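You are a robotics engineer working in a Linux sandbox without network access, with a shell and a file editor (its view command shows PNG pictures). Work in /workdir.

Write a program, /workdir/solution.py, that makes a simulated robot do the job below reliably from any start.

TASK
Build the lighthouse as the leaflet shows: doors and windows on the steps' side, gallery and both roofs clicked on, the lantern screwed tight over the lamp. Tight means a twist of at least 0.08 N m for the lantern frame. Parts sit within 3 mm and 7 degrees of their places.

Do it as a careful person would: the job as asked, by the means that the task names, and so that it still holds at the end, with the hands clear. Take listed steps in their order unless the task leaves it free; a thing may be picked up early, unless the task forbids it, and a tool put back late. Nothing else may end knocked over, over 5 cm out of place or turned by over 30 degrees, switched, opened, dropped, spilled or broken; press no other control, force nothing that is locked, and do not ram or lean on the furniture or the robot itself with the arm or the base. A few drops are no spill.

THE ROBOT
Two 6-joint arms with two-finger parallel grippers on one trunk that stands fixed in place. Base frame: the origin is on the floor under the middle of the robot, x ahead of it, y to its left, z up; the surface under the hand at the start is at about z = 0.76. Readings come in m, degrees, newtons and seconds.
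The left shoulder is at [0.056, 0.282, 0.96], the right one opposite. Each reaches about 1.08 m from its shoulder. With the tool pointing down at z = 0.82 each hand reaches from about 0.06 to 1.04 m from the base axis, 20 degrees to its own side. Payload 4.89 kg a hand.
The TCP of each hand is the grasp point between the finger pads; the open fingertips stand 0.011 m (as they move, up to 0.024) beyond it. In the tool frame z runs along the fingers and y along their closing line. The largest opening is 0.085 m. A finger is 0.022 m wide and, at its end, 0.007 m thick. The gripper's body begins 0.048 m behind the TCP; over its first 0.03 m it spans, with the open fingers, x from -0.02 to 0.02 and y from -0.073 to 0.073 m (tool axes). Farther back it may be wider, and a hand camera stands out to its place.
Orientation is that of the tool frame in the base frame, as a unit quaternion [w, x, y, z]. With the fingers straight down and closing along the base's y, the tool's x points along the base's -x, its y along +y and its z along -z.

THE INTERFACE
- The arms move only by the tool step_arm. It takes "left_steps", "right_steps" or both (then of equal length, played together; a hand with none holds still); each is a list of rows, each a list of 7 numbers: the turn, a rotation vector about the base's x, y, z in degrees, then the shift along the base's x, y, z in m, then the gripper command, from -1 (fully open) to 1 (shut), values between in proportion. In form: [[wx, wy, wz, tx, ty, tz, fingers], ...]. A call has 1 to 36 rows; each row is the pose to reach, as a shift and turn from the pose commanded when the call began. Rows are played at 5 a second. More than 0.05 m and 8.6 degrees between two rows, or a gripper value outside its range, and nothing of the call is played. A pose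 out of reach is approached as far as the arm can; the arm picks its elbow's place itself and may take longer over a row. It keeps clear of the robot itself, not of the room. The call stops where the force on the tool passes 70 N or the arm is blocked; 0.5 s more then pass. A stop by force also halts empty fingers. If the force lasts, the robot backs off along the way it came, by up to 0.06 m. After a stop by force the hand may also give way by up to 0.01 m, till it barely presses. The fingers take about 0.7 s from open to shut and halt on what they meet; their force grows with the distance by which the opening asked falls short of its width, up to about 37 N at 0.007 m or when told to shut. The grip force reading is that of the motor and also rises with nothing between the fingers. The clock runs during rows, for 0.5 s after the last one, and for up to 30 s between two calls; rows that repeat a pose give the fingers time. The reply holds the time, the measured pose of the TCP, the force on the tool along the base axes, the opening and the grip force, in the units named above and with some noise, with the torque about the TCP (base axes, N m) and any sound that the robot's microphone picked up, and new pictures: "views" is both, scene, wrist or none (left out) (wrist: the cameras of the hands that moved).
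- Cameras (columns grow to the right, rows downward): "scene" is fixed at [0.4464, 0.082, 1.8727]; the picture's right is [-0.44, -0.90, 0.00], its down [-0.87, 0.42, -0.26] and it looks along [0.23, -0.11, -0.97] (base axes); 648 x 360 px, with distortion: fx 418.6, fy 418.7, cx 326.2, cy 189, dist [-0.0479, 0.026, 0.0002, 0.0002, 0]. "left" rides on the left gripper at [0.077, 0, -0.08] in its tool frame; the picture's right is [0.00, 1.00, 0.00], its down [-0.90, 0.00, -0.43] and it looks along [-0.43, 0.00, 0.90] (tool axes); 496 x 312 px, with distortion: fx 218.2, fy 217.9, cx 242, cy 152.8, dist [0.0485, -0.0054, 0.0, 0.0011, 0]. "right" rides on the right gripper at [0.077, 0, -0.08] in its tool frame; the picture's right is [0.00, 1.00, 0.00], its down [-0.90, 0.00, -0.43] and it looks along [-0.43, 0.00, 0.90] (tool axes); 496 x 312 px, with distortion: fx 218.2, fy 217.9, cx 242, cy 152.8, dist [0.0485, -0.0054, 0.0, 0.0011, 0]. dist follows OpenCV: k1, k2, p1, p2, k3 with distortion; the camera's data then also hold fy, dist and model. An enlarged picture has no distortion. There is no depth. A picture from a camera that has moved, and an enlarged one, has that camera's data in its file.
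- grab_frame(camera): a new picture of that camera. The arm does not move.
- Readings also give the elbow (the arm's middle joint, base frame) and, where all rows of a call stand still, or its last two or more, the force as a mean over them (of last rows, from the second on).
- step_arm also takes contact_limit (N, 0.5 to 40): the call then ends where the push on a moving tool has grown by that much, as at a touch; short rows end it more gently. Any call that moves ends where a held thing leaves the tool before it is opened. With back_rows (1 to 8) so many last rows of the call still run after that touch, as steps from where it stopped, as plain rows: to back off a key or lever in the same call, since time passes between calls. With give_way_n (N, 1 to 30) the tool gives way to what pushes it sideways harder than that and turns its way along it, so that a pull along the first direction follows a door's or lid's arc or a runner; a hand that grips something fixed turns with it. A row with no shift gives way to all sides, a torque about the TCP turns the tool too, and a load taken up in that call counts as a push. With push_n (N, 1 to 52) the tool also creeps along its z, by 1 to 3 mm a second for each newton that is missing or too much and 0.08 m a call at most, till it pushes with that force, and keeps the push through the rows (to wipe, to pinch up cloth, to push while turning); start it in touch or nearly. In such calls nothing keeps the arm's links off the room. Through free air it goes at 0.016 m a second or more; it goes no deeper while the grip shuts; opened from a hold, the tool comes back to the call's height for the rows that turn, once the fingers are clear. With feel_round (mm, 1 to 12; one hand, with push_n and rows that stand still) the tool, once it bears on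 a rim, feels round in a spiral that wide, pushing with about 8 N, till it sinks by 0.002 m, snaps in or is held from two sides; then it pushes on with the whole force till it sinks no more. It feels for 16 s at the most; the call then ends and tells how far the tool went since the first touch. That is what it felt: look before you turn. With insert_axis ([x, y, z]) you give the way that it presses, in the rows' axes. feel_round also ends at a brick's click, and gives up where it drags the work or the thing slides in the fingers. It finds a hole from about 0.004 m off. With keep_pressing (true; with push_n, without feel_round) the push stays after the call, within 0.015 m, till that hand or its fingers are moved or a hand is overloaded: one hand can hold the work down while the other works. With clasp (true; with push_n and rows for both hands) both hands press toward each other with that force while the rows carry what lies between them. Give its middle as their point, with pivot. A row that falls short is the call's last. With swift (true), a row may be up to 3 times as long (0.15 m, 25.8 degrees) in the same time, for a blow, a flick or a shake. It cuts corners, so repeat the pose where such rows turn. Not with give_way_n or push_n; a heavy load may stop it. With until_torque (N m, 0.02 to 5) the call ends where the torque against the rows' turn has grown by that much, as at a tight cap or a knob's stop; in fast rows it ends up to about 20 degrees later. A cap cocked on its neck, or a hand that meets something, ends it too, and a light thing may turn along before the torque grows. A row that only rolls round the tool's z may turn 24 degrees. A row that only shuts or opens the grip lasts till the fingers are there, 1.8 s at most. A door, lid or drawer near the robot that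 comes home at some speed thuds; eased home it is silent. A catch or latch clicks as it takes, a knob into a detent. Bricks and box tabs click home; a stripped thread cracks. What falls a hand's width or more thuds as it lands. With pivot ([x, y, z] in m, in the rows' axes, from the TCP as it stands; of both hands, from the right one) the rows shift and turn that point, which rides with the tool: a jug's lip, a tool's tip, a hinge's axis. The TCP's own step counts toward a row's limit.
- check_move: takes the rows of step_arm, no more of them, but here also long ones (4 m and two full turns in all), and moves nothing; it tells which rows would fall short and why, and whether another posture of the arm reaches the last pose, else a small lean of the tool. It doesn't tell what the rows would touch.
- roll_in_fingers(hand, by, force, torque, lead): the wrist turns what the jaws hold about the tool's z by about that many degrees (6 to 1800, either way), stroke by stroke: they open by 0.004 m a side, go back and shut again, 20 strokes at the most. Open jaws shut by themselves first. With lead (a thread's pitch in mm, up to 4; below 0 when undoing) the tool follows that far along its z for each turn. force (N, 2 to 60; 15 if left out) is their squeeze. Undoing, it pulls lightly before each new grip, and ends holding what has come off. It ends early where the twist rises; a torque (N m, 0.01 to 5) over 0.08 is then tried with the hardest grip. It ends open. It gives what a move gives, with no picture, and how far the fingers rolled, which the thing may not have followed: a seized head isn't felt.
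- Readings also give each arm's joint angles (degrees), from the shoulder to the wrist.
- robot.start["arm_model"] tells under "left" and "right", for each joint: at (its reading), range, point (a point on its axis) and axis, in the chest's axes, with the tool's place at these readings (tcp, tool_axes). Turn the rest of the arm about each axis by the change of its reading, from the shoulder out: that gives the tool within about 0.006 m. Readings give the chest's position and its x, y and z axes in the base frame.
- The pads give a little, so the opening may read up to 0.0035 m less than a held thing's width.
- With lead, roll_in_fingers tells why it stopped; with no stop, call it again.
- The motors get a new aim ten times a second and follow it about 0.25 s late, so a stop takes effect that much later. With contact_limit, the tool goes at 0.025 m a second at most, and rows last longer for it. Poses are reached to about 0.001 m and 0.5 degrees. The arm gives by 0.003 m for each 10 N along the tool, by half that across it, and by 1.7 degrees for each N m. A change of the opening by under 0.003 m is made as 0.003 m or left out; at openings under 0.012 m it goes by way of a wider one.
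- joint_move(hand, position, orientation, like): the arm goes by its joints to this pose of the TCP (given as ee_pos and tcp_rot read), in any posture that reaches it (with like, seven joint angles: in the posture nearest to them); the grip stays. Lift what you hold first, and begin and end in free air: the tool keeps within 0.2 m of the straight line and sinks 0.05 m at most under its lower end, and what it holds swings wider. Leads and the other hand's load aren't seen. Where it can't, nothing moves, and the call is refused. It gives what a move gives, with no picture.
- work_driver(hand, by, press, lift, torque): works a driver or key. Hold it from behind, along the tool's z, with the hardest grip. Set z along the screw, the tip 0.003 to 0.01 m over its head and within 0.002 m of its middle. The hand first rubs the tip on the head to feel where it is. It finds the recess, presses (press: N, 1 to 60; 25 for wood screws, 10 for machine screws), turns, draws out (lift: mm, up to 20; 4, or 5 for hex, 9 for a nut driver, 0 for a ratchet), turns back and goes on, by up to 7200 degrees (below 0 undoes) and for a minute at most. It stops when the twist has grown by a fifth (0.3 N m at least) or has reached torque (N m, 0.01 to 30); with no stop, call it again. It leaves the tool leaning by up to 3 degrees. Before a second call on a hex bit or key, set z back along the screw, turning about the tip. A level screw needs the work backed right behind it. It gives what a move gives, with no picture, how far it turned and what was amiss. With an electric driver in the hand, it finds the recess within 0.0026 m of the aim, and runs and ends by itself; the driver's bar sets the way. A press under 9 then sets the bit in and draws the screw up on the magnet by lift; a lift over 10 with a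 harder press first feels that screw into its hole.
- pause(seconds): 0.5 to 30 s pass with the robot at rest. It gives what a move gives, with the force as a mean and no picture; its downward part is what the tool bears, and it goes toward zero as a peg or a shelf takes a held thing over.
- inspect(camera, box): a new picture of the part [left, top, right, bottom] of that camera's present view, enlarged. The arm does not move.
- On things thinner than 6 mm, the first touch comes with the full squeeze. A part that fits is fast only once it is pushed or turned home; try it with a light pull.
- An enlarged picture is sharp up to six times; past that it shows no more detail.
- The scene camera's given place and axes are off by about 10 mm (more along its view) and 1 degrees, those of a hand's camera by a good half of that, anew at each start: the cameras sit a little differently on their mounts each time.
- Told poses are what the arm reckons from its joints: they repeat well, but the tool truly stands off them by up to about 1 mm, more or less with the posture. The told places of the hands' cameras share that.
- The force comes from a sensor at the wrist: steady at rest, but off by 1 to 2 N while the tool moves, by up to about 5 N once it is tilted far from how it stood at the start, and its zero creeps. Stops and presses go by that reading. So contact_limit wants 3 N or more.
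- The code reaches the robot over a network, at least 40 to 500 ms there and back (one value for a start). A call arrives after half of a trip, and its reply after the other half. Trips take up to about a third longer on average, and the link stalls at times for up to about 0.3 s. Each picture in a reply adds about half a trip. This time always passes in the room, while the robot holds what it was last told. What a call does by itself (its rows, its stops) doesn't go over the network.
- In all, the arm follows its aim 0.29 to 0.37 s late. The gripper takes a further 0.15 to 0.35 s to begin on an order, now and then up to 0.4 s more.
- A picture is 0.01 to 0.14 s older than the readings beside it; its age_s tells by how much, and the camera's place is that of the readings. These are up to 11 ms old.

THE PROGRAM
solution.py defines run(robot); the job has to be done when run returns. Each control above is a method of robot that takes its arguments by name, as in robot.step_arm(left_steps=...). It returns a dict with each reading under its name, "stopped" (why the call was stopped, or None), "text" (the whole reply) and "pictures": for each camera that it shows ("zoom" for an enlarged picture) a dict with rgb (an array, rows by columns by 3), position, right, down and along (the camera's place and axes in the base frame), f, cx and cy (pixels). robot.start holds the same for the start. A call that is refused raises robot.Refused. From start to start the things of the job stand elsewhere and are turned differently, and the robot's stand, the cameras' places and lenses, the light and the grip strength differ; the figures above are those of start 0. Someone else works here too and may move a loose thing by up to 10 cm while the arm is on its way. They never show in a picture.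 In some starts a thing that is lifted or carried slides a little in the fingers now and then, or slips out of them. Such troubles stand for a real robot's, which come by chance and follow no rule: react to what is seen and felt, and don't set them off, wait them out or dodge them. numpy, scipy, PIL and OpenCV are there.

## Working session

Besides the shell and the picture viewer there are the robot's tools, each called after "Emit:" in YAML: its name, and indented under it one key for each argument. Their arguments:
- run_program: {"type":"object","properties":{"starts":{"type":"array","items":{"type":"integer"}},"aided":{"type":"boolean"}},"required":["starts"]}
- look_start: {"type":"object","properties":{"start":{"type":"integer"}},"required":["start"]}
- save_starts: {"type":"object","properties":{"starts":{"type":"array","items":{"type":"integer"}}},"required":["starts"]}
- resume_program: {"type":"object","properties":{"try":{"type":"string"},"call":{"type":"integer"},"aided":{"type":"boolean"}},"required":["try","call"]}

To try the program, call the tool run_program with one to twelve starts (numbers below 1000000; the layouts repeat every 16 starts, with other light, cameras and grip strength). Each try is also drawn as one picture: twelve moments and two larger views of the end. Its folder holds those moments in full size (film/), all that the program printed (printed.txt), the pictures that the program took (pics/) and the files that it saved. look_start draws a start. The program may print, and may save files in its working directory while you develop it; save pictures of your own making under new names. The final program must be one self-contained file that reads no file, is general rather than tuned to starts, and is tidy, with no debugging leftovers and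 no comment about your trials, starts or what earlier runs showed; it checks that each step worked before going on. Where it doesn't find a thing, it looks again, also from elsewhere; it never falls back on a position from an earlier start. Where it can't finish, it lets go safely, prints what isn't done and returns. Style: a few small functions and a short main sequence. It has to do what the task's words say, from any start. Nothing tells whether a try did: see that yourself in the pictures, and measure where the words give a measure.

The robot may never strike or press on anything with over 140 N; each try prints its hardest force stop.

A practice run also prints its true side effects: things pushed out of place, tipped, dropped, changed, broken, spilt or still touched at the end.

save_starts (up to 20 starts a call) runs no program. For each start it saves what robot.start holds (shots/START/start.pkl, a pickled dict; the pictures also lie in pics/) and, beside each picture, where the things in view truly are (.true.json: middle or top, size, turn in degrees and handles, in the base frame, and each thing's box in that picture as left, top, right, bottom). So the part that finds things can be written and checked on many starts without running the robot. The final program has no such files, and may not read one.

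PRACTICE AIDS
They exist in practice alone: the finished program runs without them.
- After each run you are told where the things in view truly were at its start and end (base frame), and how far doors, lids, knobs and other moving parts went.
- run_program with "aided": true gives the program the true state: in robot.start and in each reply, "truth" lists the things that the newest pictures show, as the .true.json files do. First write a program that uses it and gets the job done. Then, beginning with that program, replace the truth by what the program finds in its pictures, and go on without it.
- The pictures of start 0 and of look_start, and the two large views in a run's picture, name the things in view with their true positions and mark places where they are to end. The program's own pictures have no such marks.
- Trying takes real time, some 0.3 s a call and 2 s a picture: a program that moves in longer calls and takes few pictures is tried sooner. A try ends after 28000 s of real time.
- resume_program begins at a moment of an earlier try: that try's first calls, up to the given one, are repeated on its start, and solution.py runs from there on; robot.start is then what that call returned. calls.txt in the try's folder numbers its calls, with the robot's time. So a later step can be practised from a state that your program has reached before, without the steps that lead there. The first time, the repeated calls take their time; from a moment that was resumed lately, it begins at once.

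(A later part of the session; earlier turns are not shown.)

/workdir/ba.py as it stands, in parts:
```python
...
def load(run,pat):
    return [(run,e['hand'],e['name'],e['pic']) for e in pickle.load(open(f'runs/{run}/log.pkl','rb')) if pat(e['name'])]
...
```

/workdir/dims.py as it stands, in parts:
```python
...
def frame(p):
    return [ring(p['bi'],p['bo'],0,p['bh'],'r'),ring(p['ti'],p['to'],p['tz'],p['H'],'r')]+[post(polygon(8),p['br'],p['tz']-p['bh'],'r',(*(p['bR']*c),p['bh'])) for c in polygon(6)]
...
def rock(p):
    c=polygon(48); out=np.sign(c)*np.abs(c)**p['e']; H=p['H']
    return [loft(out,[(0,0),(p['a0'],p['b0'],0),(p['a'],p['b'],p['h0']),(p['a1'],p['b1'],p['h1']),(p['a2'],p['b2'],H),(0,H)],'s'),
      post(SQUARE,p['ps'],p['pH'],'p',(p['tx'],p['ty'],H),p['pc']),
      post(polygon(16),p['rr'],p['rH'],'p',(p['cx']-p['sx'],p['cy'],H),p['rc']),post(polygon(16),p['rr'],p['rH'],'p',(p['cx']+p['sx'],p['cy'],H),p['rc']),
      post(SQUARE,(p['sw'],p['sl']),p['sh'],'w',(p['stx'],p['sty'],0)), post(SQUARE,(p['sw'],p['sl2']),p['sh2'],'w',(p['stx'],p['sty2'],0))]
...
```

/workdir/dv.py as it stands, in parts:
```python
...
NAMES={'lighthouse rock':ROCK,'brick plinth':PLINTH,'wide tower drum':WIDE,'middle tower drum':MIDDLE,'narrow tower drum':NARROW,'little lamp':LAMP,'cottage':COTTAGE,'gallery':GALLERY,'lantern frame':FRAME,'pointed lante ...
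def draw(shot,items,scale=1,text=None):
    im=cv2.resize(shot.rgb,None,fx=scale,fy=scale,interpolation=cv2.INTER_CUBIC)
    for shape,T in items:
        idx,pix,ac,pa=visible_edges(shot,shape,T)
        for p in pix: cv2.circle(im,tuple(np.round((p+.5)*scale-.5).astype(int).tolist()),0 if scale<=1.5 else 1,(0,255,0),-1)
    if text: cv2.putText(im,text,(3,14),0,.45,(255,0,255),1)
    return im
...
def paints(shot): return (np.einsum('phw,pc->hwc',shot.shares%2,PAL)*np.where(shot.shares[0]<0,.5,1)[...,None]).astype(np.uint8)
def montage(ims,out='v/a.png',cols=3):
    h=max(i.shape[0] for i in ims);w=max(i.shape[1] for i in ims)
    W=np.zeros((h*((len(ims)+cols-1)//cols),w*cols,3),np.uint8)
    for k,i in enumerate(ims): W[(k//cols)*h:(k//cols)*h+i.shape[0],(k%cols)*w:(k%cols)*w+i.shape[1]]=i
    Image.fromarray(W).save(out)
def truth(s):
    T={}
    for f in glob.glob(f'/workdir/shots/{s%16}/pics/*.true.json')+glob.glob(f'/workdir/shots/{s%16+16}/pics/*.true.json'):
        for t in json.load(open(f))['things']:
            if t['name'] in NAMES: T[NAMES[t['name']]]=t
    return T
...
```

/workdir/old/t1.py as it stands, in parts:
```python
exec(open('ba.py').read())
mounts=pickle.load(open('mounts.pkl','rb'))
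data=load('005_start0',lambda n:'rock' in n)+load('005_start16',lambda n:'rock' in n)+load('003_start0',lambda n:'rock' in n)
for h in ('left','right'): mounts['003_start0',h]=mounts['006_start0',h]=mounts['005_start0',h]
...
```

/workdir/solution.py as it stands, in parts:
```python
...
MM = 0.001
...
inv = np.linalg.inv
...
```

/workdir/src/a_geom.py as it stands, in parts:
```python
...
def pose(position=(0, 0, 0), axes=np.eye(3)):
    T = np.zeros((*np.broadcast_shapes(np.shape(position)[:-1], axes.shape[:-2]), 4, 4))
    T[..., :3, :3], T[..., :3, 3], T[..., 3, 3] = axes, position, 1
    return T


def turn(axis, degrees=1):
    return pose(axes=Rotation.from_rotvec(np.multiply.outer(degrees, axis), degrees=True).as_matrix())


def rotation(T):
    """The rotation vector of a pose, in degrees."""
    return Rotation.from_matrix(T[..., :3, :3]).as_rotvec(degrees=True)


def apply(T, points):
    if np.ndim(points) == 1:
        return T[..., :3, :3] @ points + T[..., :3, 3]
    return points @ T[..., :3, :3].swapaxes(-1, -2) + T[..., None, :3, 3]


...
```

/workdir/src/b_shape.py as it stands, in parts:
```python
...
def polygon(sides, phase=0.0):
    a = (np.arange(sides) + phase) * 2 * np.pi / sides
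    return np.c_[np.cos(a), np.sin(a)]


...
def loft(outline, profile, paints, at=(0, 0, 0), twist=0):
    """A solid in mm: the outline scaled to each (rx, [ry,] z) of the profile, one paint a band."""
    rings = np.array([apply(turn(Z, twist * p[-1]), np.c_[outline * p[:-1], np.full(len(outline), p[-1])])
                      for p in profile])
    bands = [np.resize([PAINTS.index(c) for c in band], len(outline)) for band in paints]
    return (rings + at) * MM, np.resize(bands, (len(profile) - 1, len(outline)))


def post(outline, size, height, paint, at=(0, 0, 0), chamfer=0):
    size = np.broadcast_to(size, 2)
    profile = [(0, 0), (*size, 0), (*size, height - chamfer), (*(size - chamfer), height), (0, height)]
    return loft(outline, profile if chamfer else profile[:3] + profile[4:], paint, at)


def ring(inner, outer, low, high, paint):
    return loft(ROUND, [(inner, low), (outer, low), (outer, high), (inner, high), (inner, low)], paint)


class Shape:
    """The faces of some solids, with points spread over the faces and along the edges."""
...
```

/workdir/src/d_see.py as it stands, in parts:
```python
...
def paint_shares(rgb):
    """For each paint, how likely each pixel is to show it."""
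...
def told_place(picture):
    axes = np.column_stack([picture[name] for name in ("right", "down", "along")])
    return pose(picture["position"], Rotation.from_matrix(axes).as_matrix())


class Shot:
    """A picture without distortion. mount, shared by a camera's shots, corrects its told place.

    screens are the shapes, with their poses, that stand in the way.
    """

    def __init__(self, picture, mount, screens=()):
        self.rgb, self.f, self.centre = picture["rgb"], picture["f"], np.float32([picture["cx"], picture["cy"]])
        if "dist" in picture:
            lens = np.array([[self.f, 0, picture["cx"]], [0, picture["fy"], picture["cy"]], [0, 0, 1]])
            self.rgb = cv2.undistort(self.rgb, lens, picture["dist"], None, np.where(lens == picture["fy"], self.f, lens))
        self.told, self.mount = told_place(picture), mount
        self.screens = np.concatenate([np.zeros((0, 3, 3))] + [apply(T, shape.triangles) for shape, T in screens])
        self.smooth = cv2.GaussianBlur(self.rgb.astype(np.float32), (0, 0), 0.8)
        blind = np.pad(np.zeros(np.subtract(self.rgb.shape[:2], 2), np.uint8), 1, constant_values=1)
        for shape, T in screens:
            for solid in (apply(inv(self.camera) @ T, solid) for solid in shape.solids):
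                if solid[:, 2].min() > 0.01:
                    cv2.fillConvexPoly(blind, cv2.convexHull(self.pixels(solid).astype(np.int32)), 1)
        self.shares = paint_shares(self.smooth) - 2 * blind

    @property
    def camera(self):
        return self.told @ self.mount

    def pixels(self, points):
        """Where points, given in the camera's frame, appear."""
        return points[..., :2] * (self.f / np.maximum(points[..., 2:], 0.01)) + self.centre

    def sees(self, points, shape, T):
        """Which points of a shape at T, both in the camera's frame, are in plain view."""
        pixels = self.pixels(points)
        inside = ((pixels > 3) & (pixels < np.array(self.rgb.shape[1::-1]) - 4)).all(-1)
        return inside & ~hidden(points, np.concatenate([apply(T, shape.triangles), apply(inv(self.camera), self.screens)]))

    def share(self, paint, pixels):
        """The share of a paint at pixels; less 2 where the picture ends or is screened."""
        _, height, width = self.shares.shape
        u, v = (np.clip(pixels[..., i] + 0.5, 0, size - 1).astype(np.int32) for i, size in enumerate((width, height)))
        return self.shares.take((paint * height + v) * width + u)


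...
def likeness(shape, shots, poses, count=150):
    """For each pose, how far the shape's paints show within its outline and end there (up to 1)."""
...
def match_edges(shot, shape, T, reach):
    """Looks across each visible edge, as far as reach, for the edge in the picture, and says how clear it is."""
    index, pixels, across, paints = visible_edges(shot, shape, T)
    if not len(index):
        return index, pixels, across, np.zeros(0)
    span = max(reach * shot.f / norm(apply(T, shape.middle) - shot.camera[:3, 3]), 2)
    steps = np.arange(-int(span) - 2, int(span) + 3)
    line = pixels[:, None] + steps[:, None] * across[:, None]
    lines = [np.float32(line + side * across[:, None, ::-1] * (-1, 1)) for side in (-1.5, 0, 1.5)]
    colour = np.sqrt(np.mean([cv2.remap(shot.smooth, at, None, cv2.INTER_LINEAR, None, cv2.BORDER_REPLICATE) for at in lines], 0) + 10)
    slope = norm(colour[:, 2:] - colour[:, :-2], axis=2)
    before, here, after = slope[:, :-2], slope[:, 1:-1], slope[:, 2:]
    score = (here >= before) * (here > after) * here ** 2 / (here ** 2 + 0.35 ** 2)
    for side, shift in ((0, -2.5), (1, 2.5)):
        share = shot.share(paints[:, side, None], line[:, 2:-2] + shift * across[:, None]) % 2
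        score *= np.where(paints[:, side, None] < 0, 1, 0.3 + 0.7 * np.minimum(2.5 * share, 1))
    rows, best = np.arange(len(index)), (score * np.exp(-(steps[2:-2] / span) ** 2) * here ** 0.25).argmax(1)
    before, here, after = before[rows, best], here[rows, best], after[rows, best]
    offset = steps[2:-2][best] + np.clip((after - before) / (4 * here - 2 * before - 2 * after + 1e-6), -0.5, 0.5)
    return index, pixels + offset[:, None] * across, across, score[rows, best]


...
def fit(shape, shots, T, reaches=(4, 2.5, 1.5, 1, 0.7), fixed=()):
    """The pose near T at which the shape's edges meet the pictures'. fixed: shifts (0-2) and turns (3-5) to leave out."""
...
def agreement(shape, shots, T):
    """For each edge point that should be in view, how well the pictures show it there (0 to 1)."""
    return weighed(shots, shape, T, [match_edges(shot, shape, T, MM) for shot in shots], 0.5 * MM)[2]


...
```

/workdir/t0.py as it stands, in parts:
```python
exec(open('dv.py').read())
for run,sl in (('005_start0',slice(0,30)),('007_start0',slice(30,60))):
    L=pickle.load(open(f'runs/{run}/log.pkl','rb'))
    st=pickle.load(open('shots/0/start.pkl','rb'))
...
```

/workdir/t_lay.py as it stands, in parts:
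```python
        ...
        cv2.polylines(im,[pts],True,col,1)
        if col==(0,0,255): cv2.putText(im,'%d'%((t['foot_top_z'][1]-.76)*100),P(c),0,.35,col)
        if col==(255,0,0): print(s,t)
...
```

```bash
cd /workdir
cat > src/c_parts.py <<'EOF'


# ---------------------------------------------------------------- the kit and the hand (mm)

class Part(Shape):
    """A part of the kit. Its origin is the middle of its foot; doors and windows face its -y.

    base, seat: what it sits on, and its x and z on the rock. entry: how far above the seat it meets the base.
    widths: across the jaws, for even turns over half a round. band: between which heights it can be gripped.
    alike: in how many turns it looks nearly the same. ways: in how many turns it is right.
    """

    def __init__(self, name, solids, base=None, seat=(0, 0), entry=0, widths=(), band=(0, 0), alike=1, ways=1, clicks=False):
        super().__init__(solids)
        self.name, self.base, self.seat = name, base, pose(np.array([seat[0], 0, seat[1]]) * MM)
        self.entry, self.widths, self.band = entry * MM, np.array(widths) * MM, np.array(band) * MM
        self.alike, self.ways, self.clicks = alike, ways, clicks


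def opening(x, y, z, half, height, paint):
    """A door or window: a frame of that paint round a navy pane."""
    return [post(SQUARE, (half, 1.5), height, paint, (x, y + 1.5, z)),
            post(SQUARE, (half - 1.5, 0.5), height - 3, "n", (x, y + 0.3, z + 1.5))]


def peg(z, half=8, height=12, outline=SQUARE, x=0):
    return post(outline, half, height, "p", (x, 0, z), 2)


def socket(half, paint, x=0):
    return post(SQUARE, half, 0.2, paint, (x, 0, -0.05))


def drum(name, foot, top, phase, top_peg, base, z):
    profile = [(0, 0), *zip(np.linspace(foot, top, 9), np.linspace(0, 52, 9)), (0, 52)]
    body = loft(polygon(36, phase / 10), profile, ["w", *["n" * 9 + "w" * 9] * 8, "w"], twist=2.77)
    solids = [body, top_peg, socket(8.3, "w"), *opening(0, -(foot + top) / 2 - 1.1, 17.2, 6.15, 17.4, "r")]
    return Part(name, solids, base, (-40, z), 12, [foot + top] * 12, (20, 42), alike=2)


BOARD = Part("board", [post(SQUARE, (120, 155), 9, "p")])
ROCK = Part("rock", [
    loft(np.sign(polygon(48)) * abs(polygon(48)) ** 0.77,
         [(0, 0), (99.4, 59.7, 0), (100.4, 62.8, 6.1), (98, 61.4, 16.5), (90.3, 56.2, 24), (0, 24)], "s"),
    peg(24, x=-40), *[post(polygon(16), 4, 11, "p", (x, 0, 24), 1.6) for x in (32, 58)],
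    post(SQUARE, (11, 12.6), 24.6, "w", (-40, -46.6, 0)), post(SQUARE, (11, 4.2), 11.8, "w", (-40, -62, 0))], alike=2)
COTTAGE = Part("cottage", [
    post(SQUARE, (28, 20), 30, "w"), peg(30, 6, 8), socket(4.3, "w", -13), socket(4.3, "w", 13),
    *opening(-12, -21.3, 0.5, 6.6, 20.6, "w"), *opening(12, -21.3, 11, 7, 14, "r")],
    ROCK, (45, 24), 11, (40, 56), (6, 28), alike=2)
ROOF = Part("cottage roof", [loft(SQUARE, [(0, 0), (31, 24, 0), (31, 24, 8), (31, 0.01, 24.9)], "r")],
            COTTAGE, (45, 54), 8, (48, 62), (2, 8), ways=2, clicks=True)
PLINTH = Part("plinth", [
    loft(OCTAGON, [(0, 0), (28.3, 0), (28.3, 25), (28.3, 30), (0, 30)], "rrww"), peg(30), socket(8.3, "r"),
    *opening(0, -29.5, 1.4, 7, 21.3, "w")], ROCK, (-40, 24), 12, [56.6] * 4, (7, 28), alike=8)
WIDE = drum("wide drum", 26.6, 23.35, 90.5, peg(52), PLINTH, 54)
MIDDLE = drum("middle drum", 23.35, 20.05, 54.5, peg(52), WIDE, 106)
NARROW = drum("narrow drum", 20.05, 16.75, 18.5, peg(52, 7, 10, ROUND), MIDDLE, 158)
GALLERY = Part("gallery", [
    loft(ROUND, [(0, 10), (7.3, 10), (7.3, 0), (17, 0), (27.5, 11), (27.5, 20), (8.6, 20), (8.6, 13), (0, 13)], "wwwwkkkk"),
    ring(8.6, 11.2, 20, 26, "y"), ring(25.7, 26.7, 28.2, 29.2, "k")],
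    NARROW, (-40, 210), 10, [55] * 12, (8, 20), ways=24, clicks=True)
LAMP = Part("lamp", [loft(polygon(24), [(0, 0), (7.2, 0), (8, 0.8), (8, 23.2), (7.2, 24), (3, 24), (5.4, 28.1),
                                        (4.6, 31.9), (0.5, 37.4), (0, 37.4)], "y")],
            GALLERY, (-40, 223), 13, [16] * 12, (15, 23), ways=24)
FRAME = Part("lantern frame", [ring(12.1, 16.5, 0, 8, "r"), ring(12.1, 16.5, 31, 36, "r")],
             GALLERY, (-40, 230), 14, [33] * 12, (13, 35), ways=24)
CAP = Part("pointed roof", [loft(ROUND, [(0, 5), (17, 5), (17, 0), (20.45, 0), (20.45, 10), (4.2, 23.5), (2.2, 26.9),
                                         (4.2, 30.7), (0.5, 37.7), (0, 37.7)], "k")],
           FRAME, (-40, 261), 5, [41] * 12, (2, 10), ways=24, clicks=True)
LEAFLET_ORDER = COTTAGE, ROOF, PLINTH, WIDE, MIDDLE, NARROW, GALLERY, LAMP, FRAME, CAP

OPEN, PAD = 85 * MM, 11 * MM  # the widest opening; half a finger's width


def fingertips(width):
    """How far the fingertips stand beyond the TCP at an opening."""
    return np.sqrt((57.15 * MM) ** 2 - (width / 2 - 5.3 * MM) ** 2) - 32.6 * MM


@lru_cache(None)
def gripper(millimetres):
    """The gripper with its camera at an opening, in the tool frame."""
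    tip, half = fingertips(millimetres * MM) / MM, millimetres / 2
    fingers = [post(SQUARE, size, height, "k", (0, side * (half + out), tip - back)) for side in (-1, 1)
               for size, height, out, back in (((11, 3.7), 37.5, 3.7, 37.5), ((7.5, 3.5), 33, 11, 37.5), ((19, 12), 20, 15, 57))]
    links = post(SQUARE, (20, max(half + 31, 62)), 50, "k", (0, 0, -98))
    return Shape([*fingers, links, post(OCTAGON, 42, 130, "k", (0, 0, -202)), post(SQUARE, (80, 22), 37, "k", (25, 0, -115))])
EOF
python - <<'EOF'
import re
s=open('/workdir/src/d_see.py').read()
a=s.index('class Shot:'); b=s.index('    @property\n    def camera')
s=s[:a]+'''class Shot:
    """An enlarged picture. mount, shared by a camera's shots, corrects its told place.

    screens are shapes, with their poses, that may stand in the way; those nearer than depth are blanked out.
    """

    def __init__(self, picture, mount, screens=(), depth=np.inf):
        self.f, self.centre = picture["f"], np.float32([picture["cx"], picture["cy"]])
        self.told, self.mount = told_place(picture), mount
        self.rgb = cv2.GaussianBlur(picture["rgb"].astype(np.float32), (0, 0), 0.8)
        self.size, self.screens = np.array(self.rgb.shape[1::-1]), np.zeros((0, 3, 3))
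        blank = np.pad(np.zeros(self.size[::-1] - 2, np.uint8), 1, constant_values=1)
        for shape, T in screens:
            triangles = apply(inv(self.camera) @ T, shape.triangles)
            outlines = self.pixels(triangles)
            matter = (outlines.max(1) > 0).all(1) & (outlines.min(1) < self.size).all(1) & (np.linalg.det(triangles) < 0)
            self.screens = np.concatenate([self.screens, apply(self.camera, triangles[matter])])
            for outline in outlines[matter & (triangles[..., 2].min(1) > 0.01) & (triangles[..., 2].max(1) < depth)]:
                cv2.fillConvexPoly(blank, outline.astype(np.int32), 1)
        self.shares = paint_shares(self.rgb) - 2 * blank

'''+s[b:]
s=s.replace("(pixels < np.array(self.rgb.shape[1::-1]) - 4)","(pixels < self.size - 4)").replace("shot.smooth","shot.rgb")
s=s.replace('''        _, height, width = self.shares.shape
        u, v = (np.clip(pixels[..., i] + 0.5, 0, size - 1).astype(np.int32) for i, size in enumerate((width, height)))
        return self.shares.take((paint * height + v) * width + u)''','''        u, v = (np.clip(pixels[..., i] + 0.5, 0, int(self.size[i]) - 1).astype(np.int32) for i in (0, 1))
        return self.shares.take((paint * self.size[1] + v) * self.size[0] + u)''')
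open('/workdir/src/d_see.py','w').write(s)
s=open('/workdir/dv.py').read()
s=s.replace("im=cv2.resize(shot.rgb,None,","im=cv2.resize(shot.rgb.clip(0,255).astype(np.uint8),None,")
open('/workdir/dv.py','w').write(s)
EOF
cat > t_col.py <<'EOF'
exec(open('dv.py').read())
M=pickle.load(open('mounts.pkl','rb'))
ims=[]
for run in ('005_start0','005_start16'):
    L=pickle.load(open(f'runs/{run}/log.pkl','rb')); TR=truth(0)
    for name,part in NAMES.items():
        ls=[l for l in L if l['name'][:-2].split('_',1)[-1]==name.replace(' ','_') or (part is ROCK and l['name'][:-1]=='right_rock_' and l['name'][-1] in '028')]
        shots=[Shot(l['pic'],M[run,l['hand']]) for l in ls]; t=TR[part]
        T0=pose([*t['centre'][:2],t['foot_top_z'][0]])@turn(Z,t['yaw']); t0=time.time()
        T=fit(part,shots,T0); t1=time.time(); a=agreement(part,shots,T)
        print(run,name,(T[:3,3]-T0[:3,3])/MM,rotation(T@inv(T0)),round(a.mean(),2),len(a),likeness(part,shots,T[None],500),round(t1-t0,2))
        if run.endswith('16'): ims+=[draw(shots[0],[(part,T)])[:,60:436],paints(shots[0])[:,60:436]]
montage(ims,cols=6)
EOF
python t_col.py
```

```text
005_start0 lighthouse rock [-2.48  1.55  0.38] [0.05 0.21 0.08] 0.42 1069 [0.17] 0.09
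005_start0 brick plinth [-1.3   0.12 -0.9 ] [ 0.1   0.19 -0.59] 0.64 1511 [0.59] 0.09
005_start0 wide tower drum [-0.5  -0.   -0.05] [ 0.07  0.09 -0.21] 0.56 1361 [0.46] 0.12
005_start0 middle tower drum [-0.98  0.56 -0.59] [ 0.06  0.09 -0.31] 0.51 1356 [0.46] 0.06
005_start0 narrow tower drum [-0.74  0.5  -0.73] [0.01 0.05 0.04] 0.52 1212 [0.44] 0.1
005_start0 little lamp [-0.52  0.71  0.2 ] [ -0.09   0.01 -30.75] 0.65 790 [0.48] 0.07
005_start0 cottage [-0.71 -0.04  0.06] [0.14 0.3  0.55] 0.64 1200 [0.61] 0.07
005_start0 gallery [-1.6   0.61  0.13] [0.3  0.71 3.63] 0.58 2708 [0.39] 0.21
005_start0 lantern frame [-0.91  0.27  0.36] [ 0.13  0.14 -3.16] 0.74 1746 [0.68] 0.13
005_start0 pointed lantern roof [-1.14 -0.19  0.29] [-0.07  0.07  3.06] 0.59 721 [0.47] 0.08
005_start0 cottage roof [-1.08 -0.5   0.3 ] [ 0.01  0.27 -0.22] 0.82 643 [0.92] 0.02
005_start16 lighthouse rock [-1.48  1.6   0.78] [ 0.09  0.11 -0.07] 0.55 1062 [0.27] 0.07
005_start16 brick plinth [-1.48 -0.01 -0.66] [ 0.09  0.19 -0.65] 0.67 1511 [0.56] 0.09
005_start16 wide tower drum [-1.06  0.1   0.02] [ 0.04  0.17 -0.48] 0.56 1360 [0.46] 0.11
005_start16 middle tower drum [-1.28  0.63 -0.57] [ 0.01  0.11 -0.63] 0.52 1337 [0.45] 0.12
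005_start16 narrow tower drum [-0.53  0.39 -0.75] [-0.02  0.13 -0.07] 0.54 1205 [0.44] 0.14
005_start16 little lamp [0.24 0.86 0.7 ] [ 0.05 -0.   20.76] 0.68 780 [0.51] 0.07
005_start16 cottage [0.16 0.13 0.57] [0.1  0.04 0.27] 0.73 1209 [0.59] 0.08
005_start16 gallery [-0.64  0.62  0.93] [0.31 0.31 4.03] 0.69 2702 [0.47] 0.11
005_start16 lantern frame [-0.24  0.5   0.81] [ 0.01  0.02 -2.36] 0.82 1724 [0.7] 0.1
005_start16 pointed lantern roof [-0.24 -0.09  0.99] [-0.    0.11  3.27] 0.74 744 [0.58] 0.08
005_start16 cottage roof [-0.24 -0.17  0.97] [ 0.09  0.11 -0.44] 0.81 718 [0.92] 0.05
```

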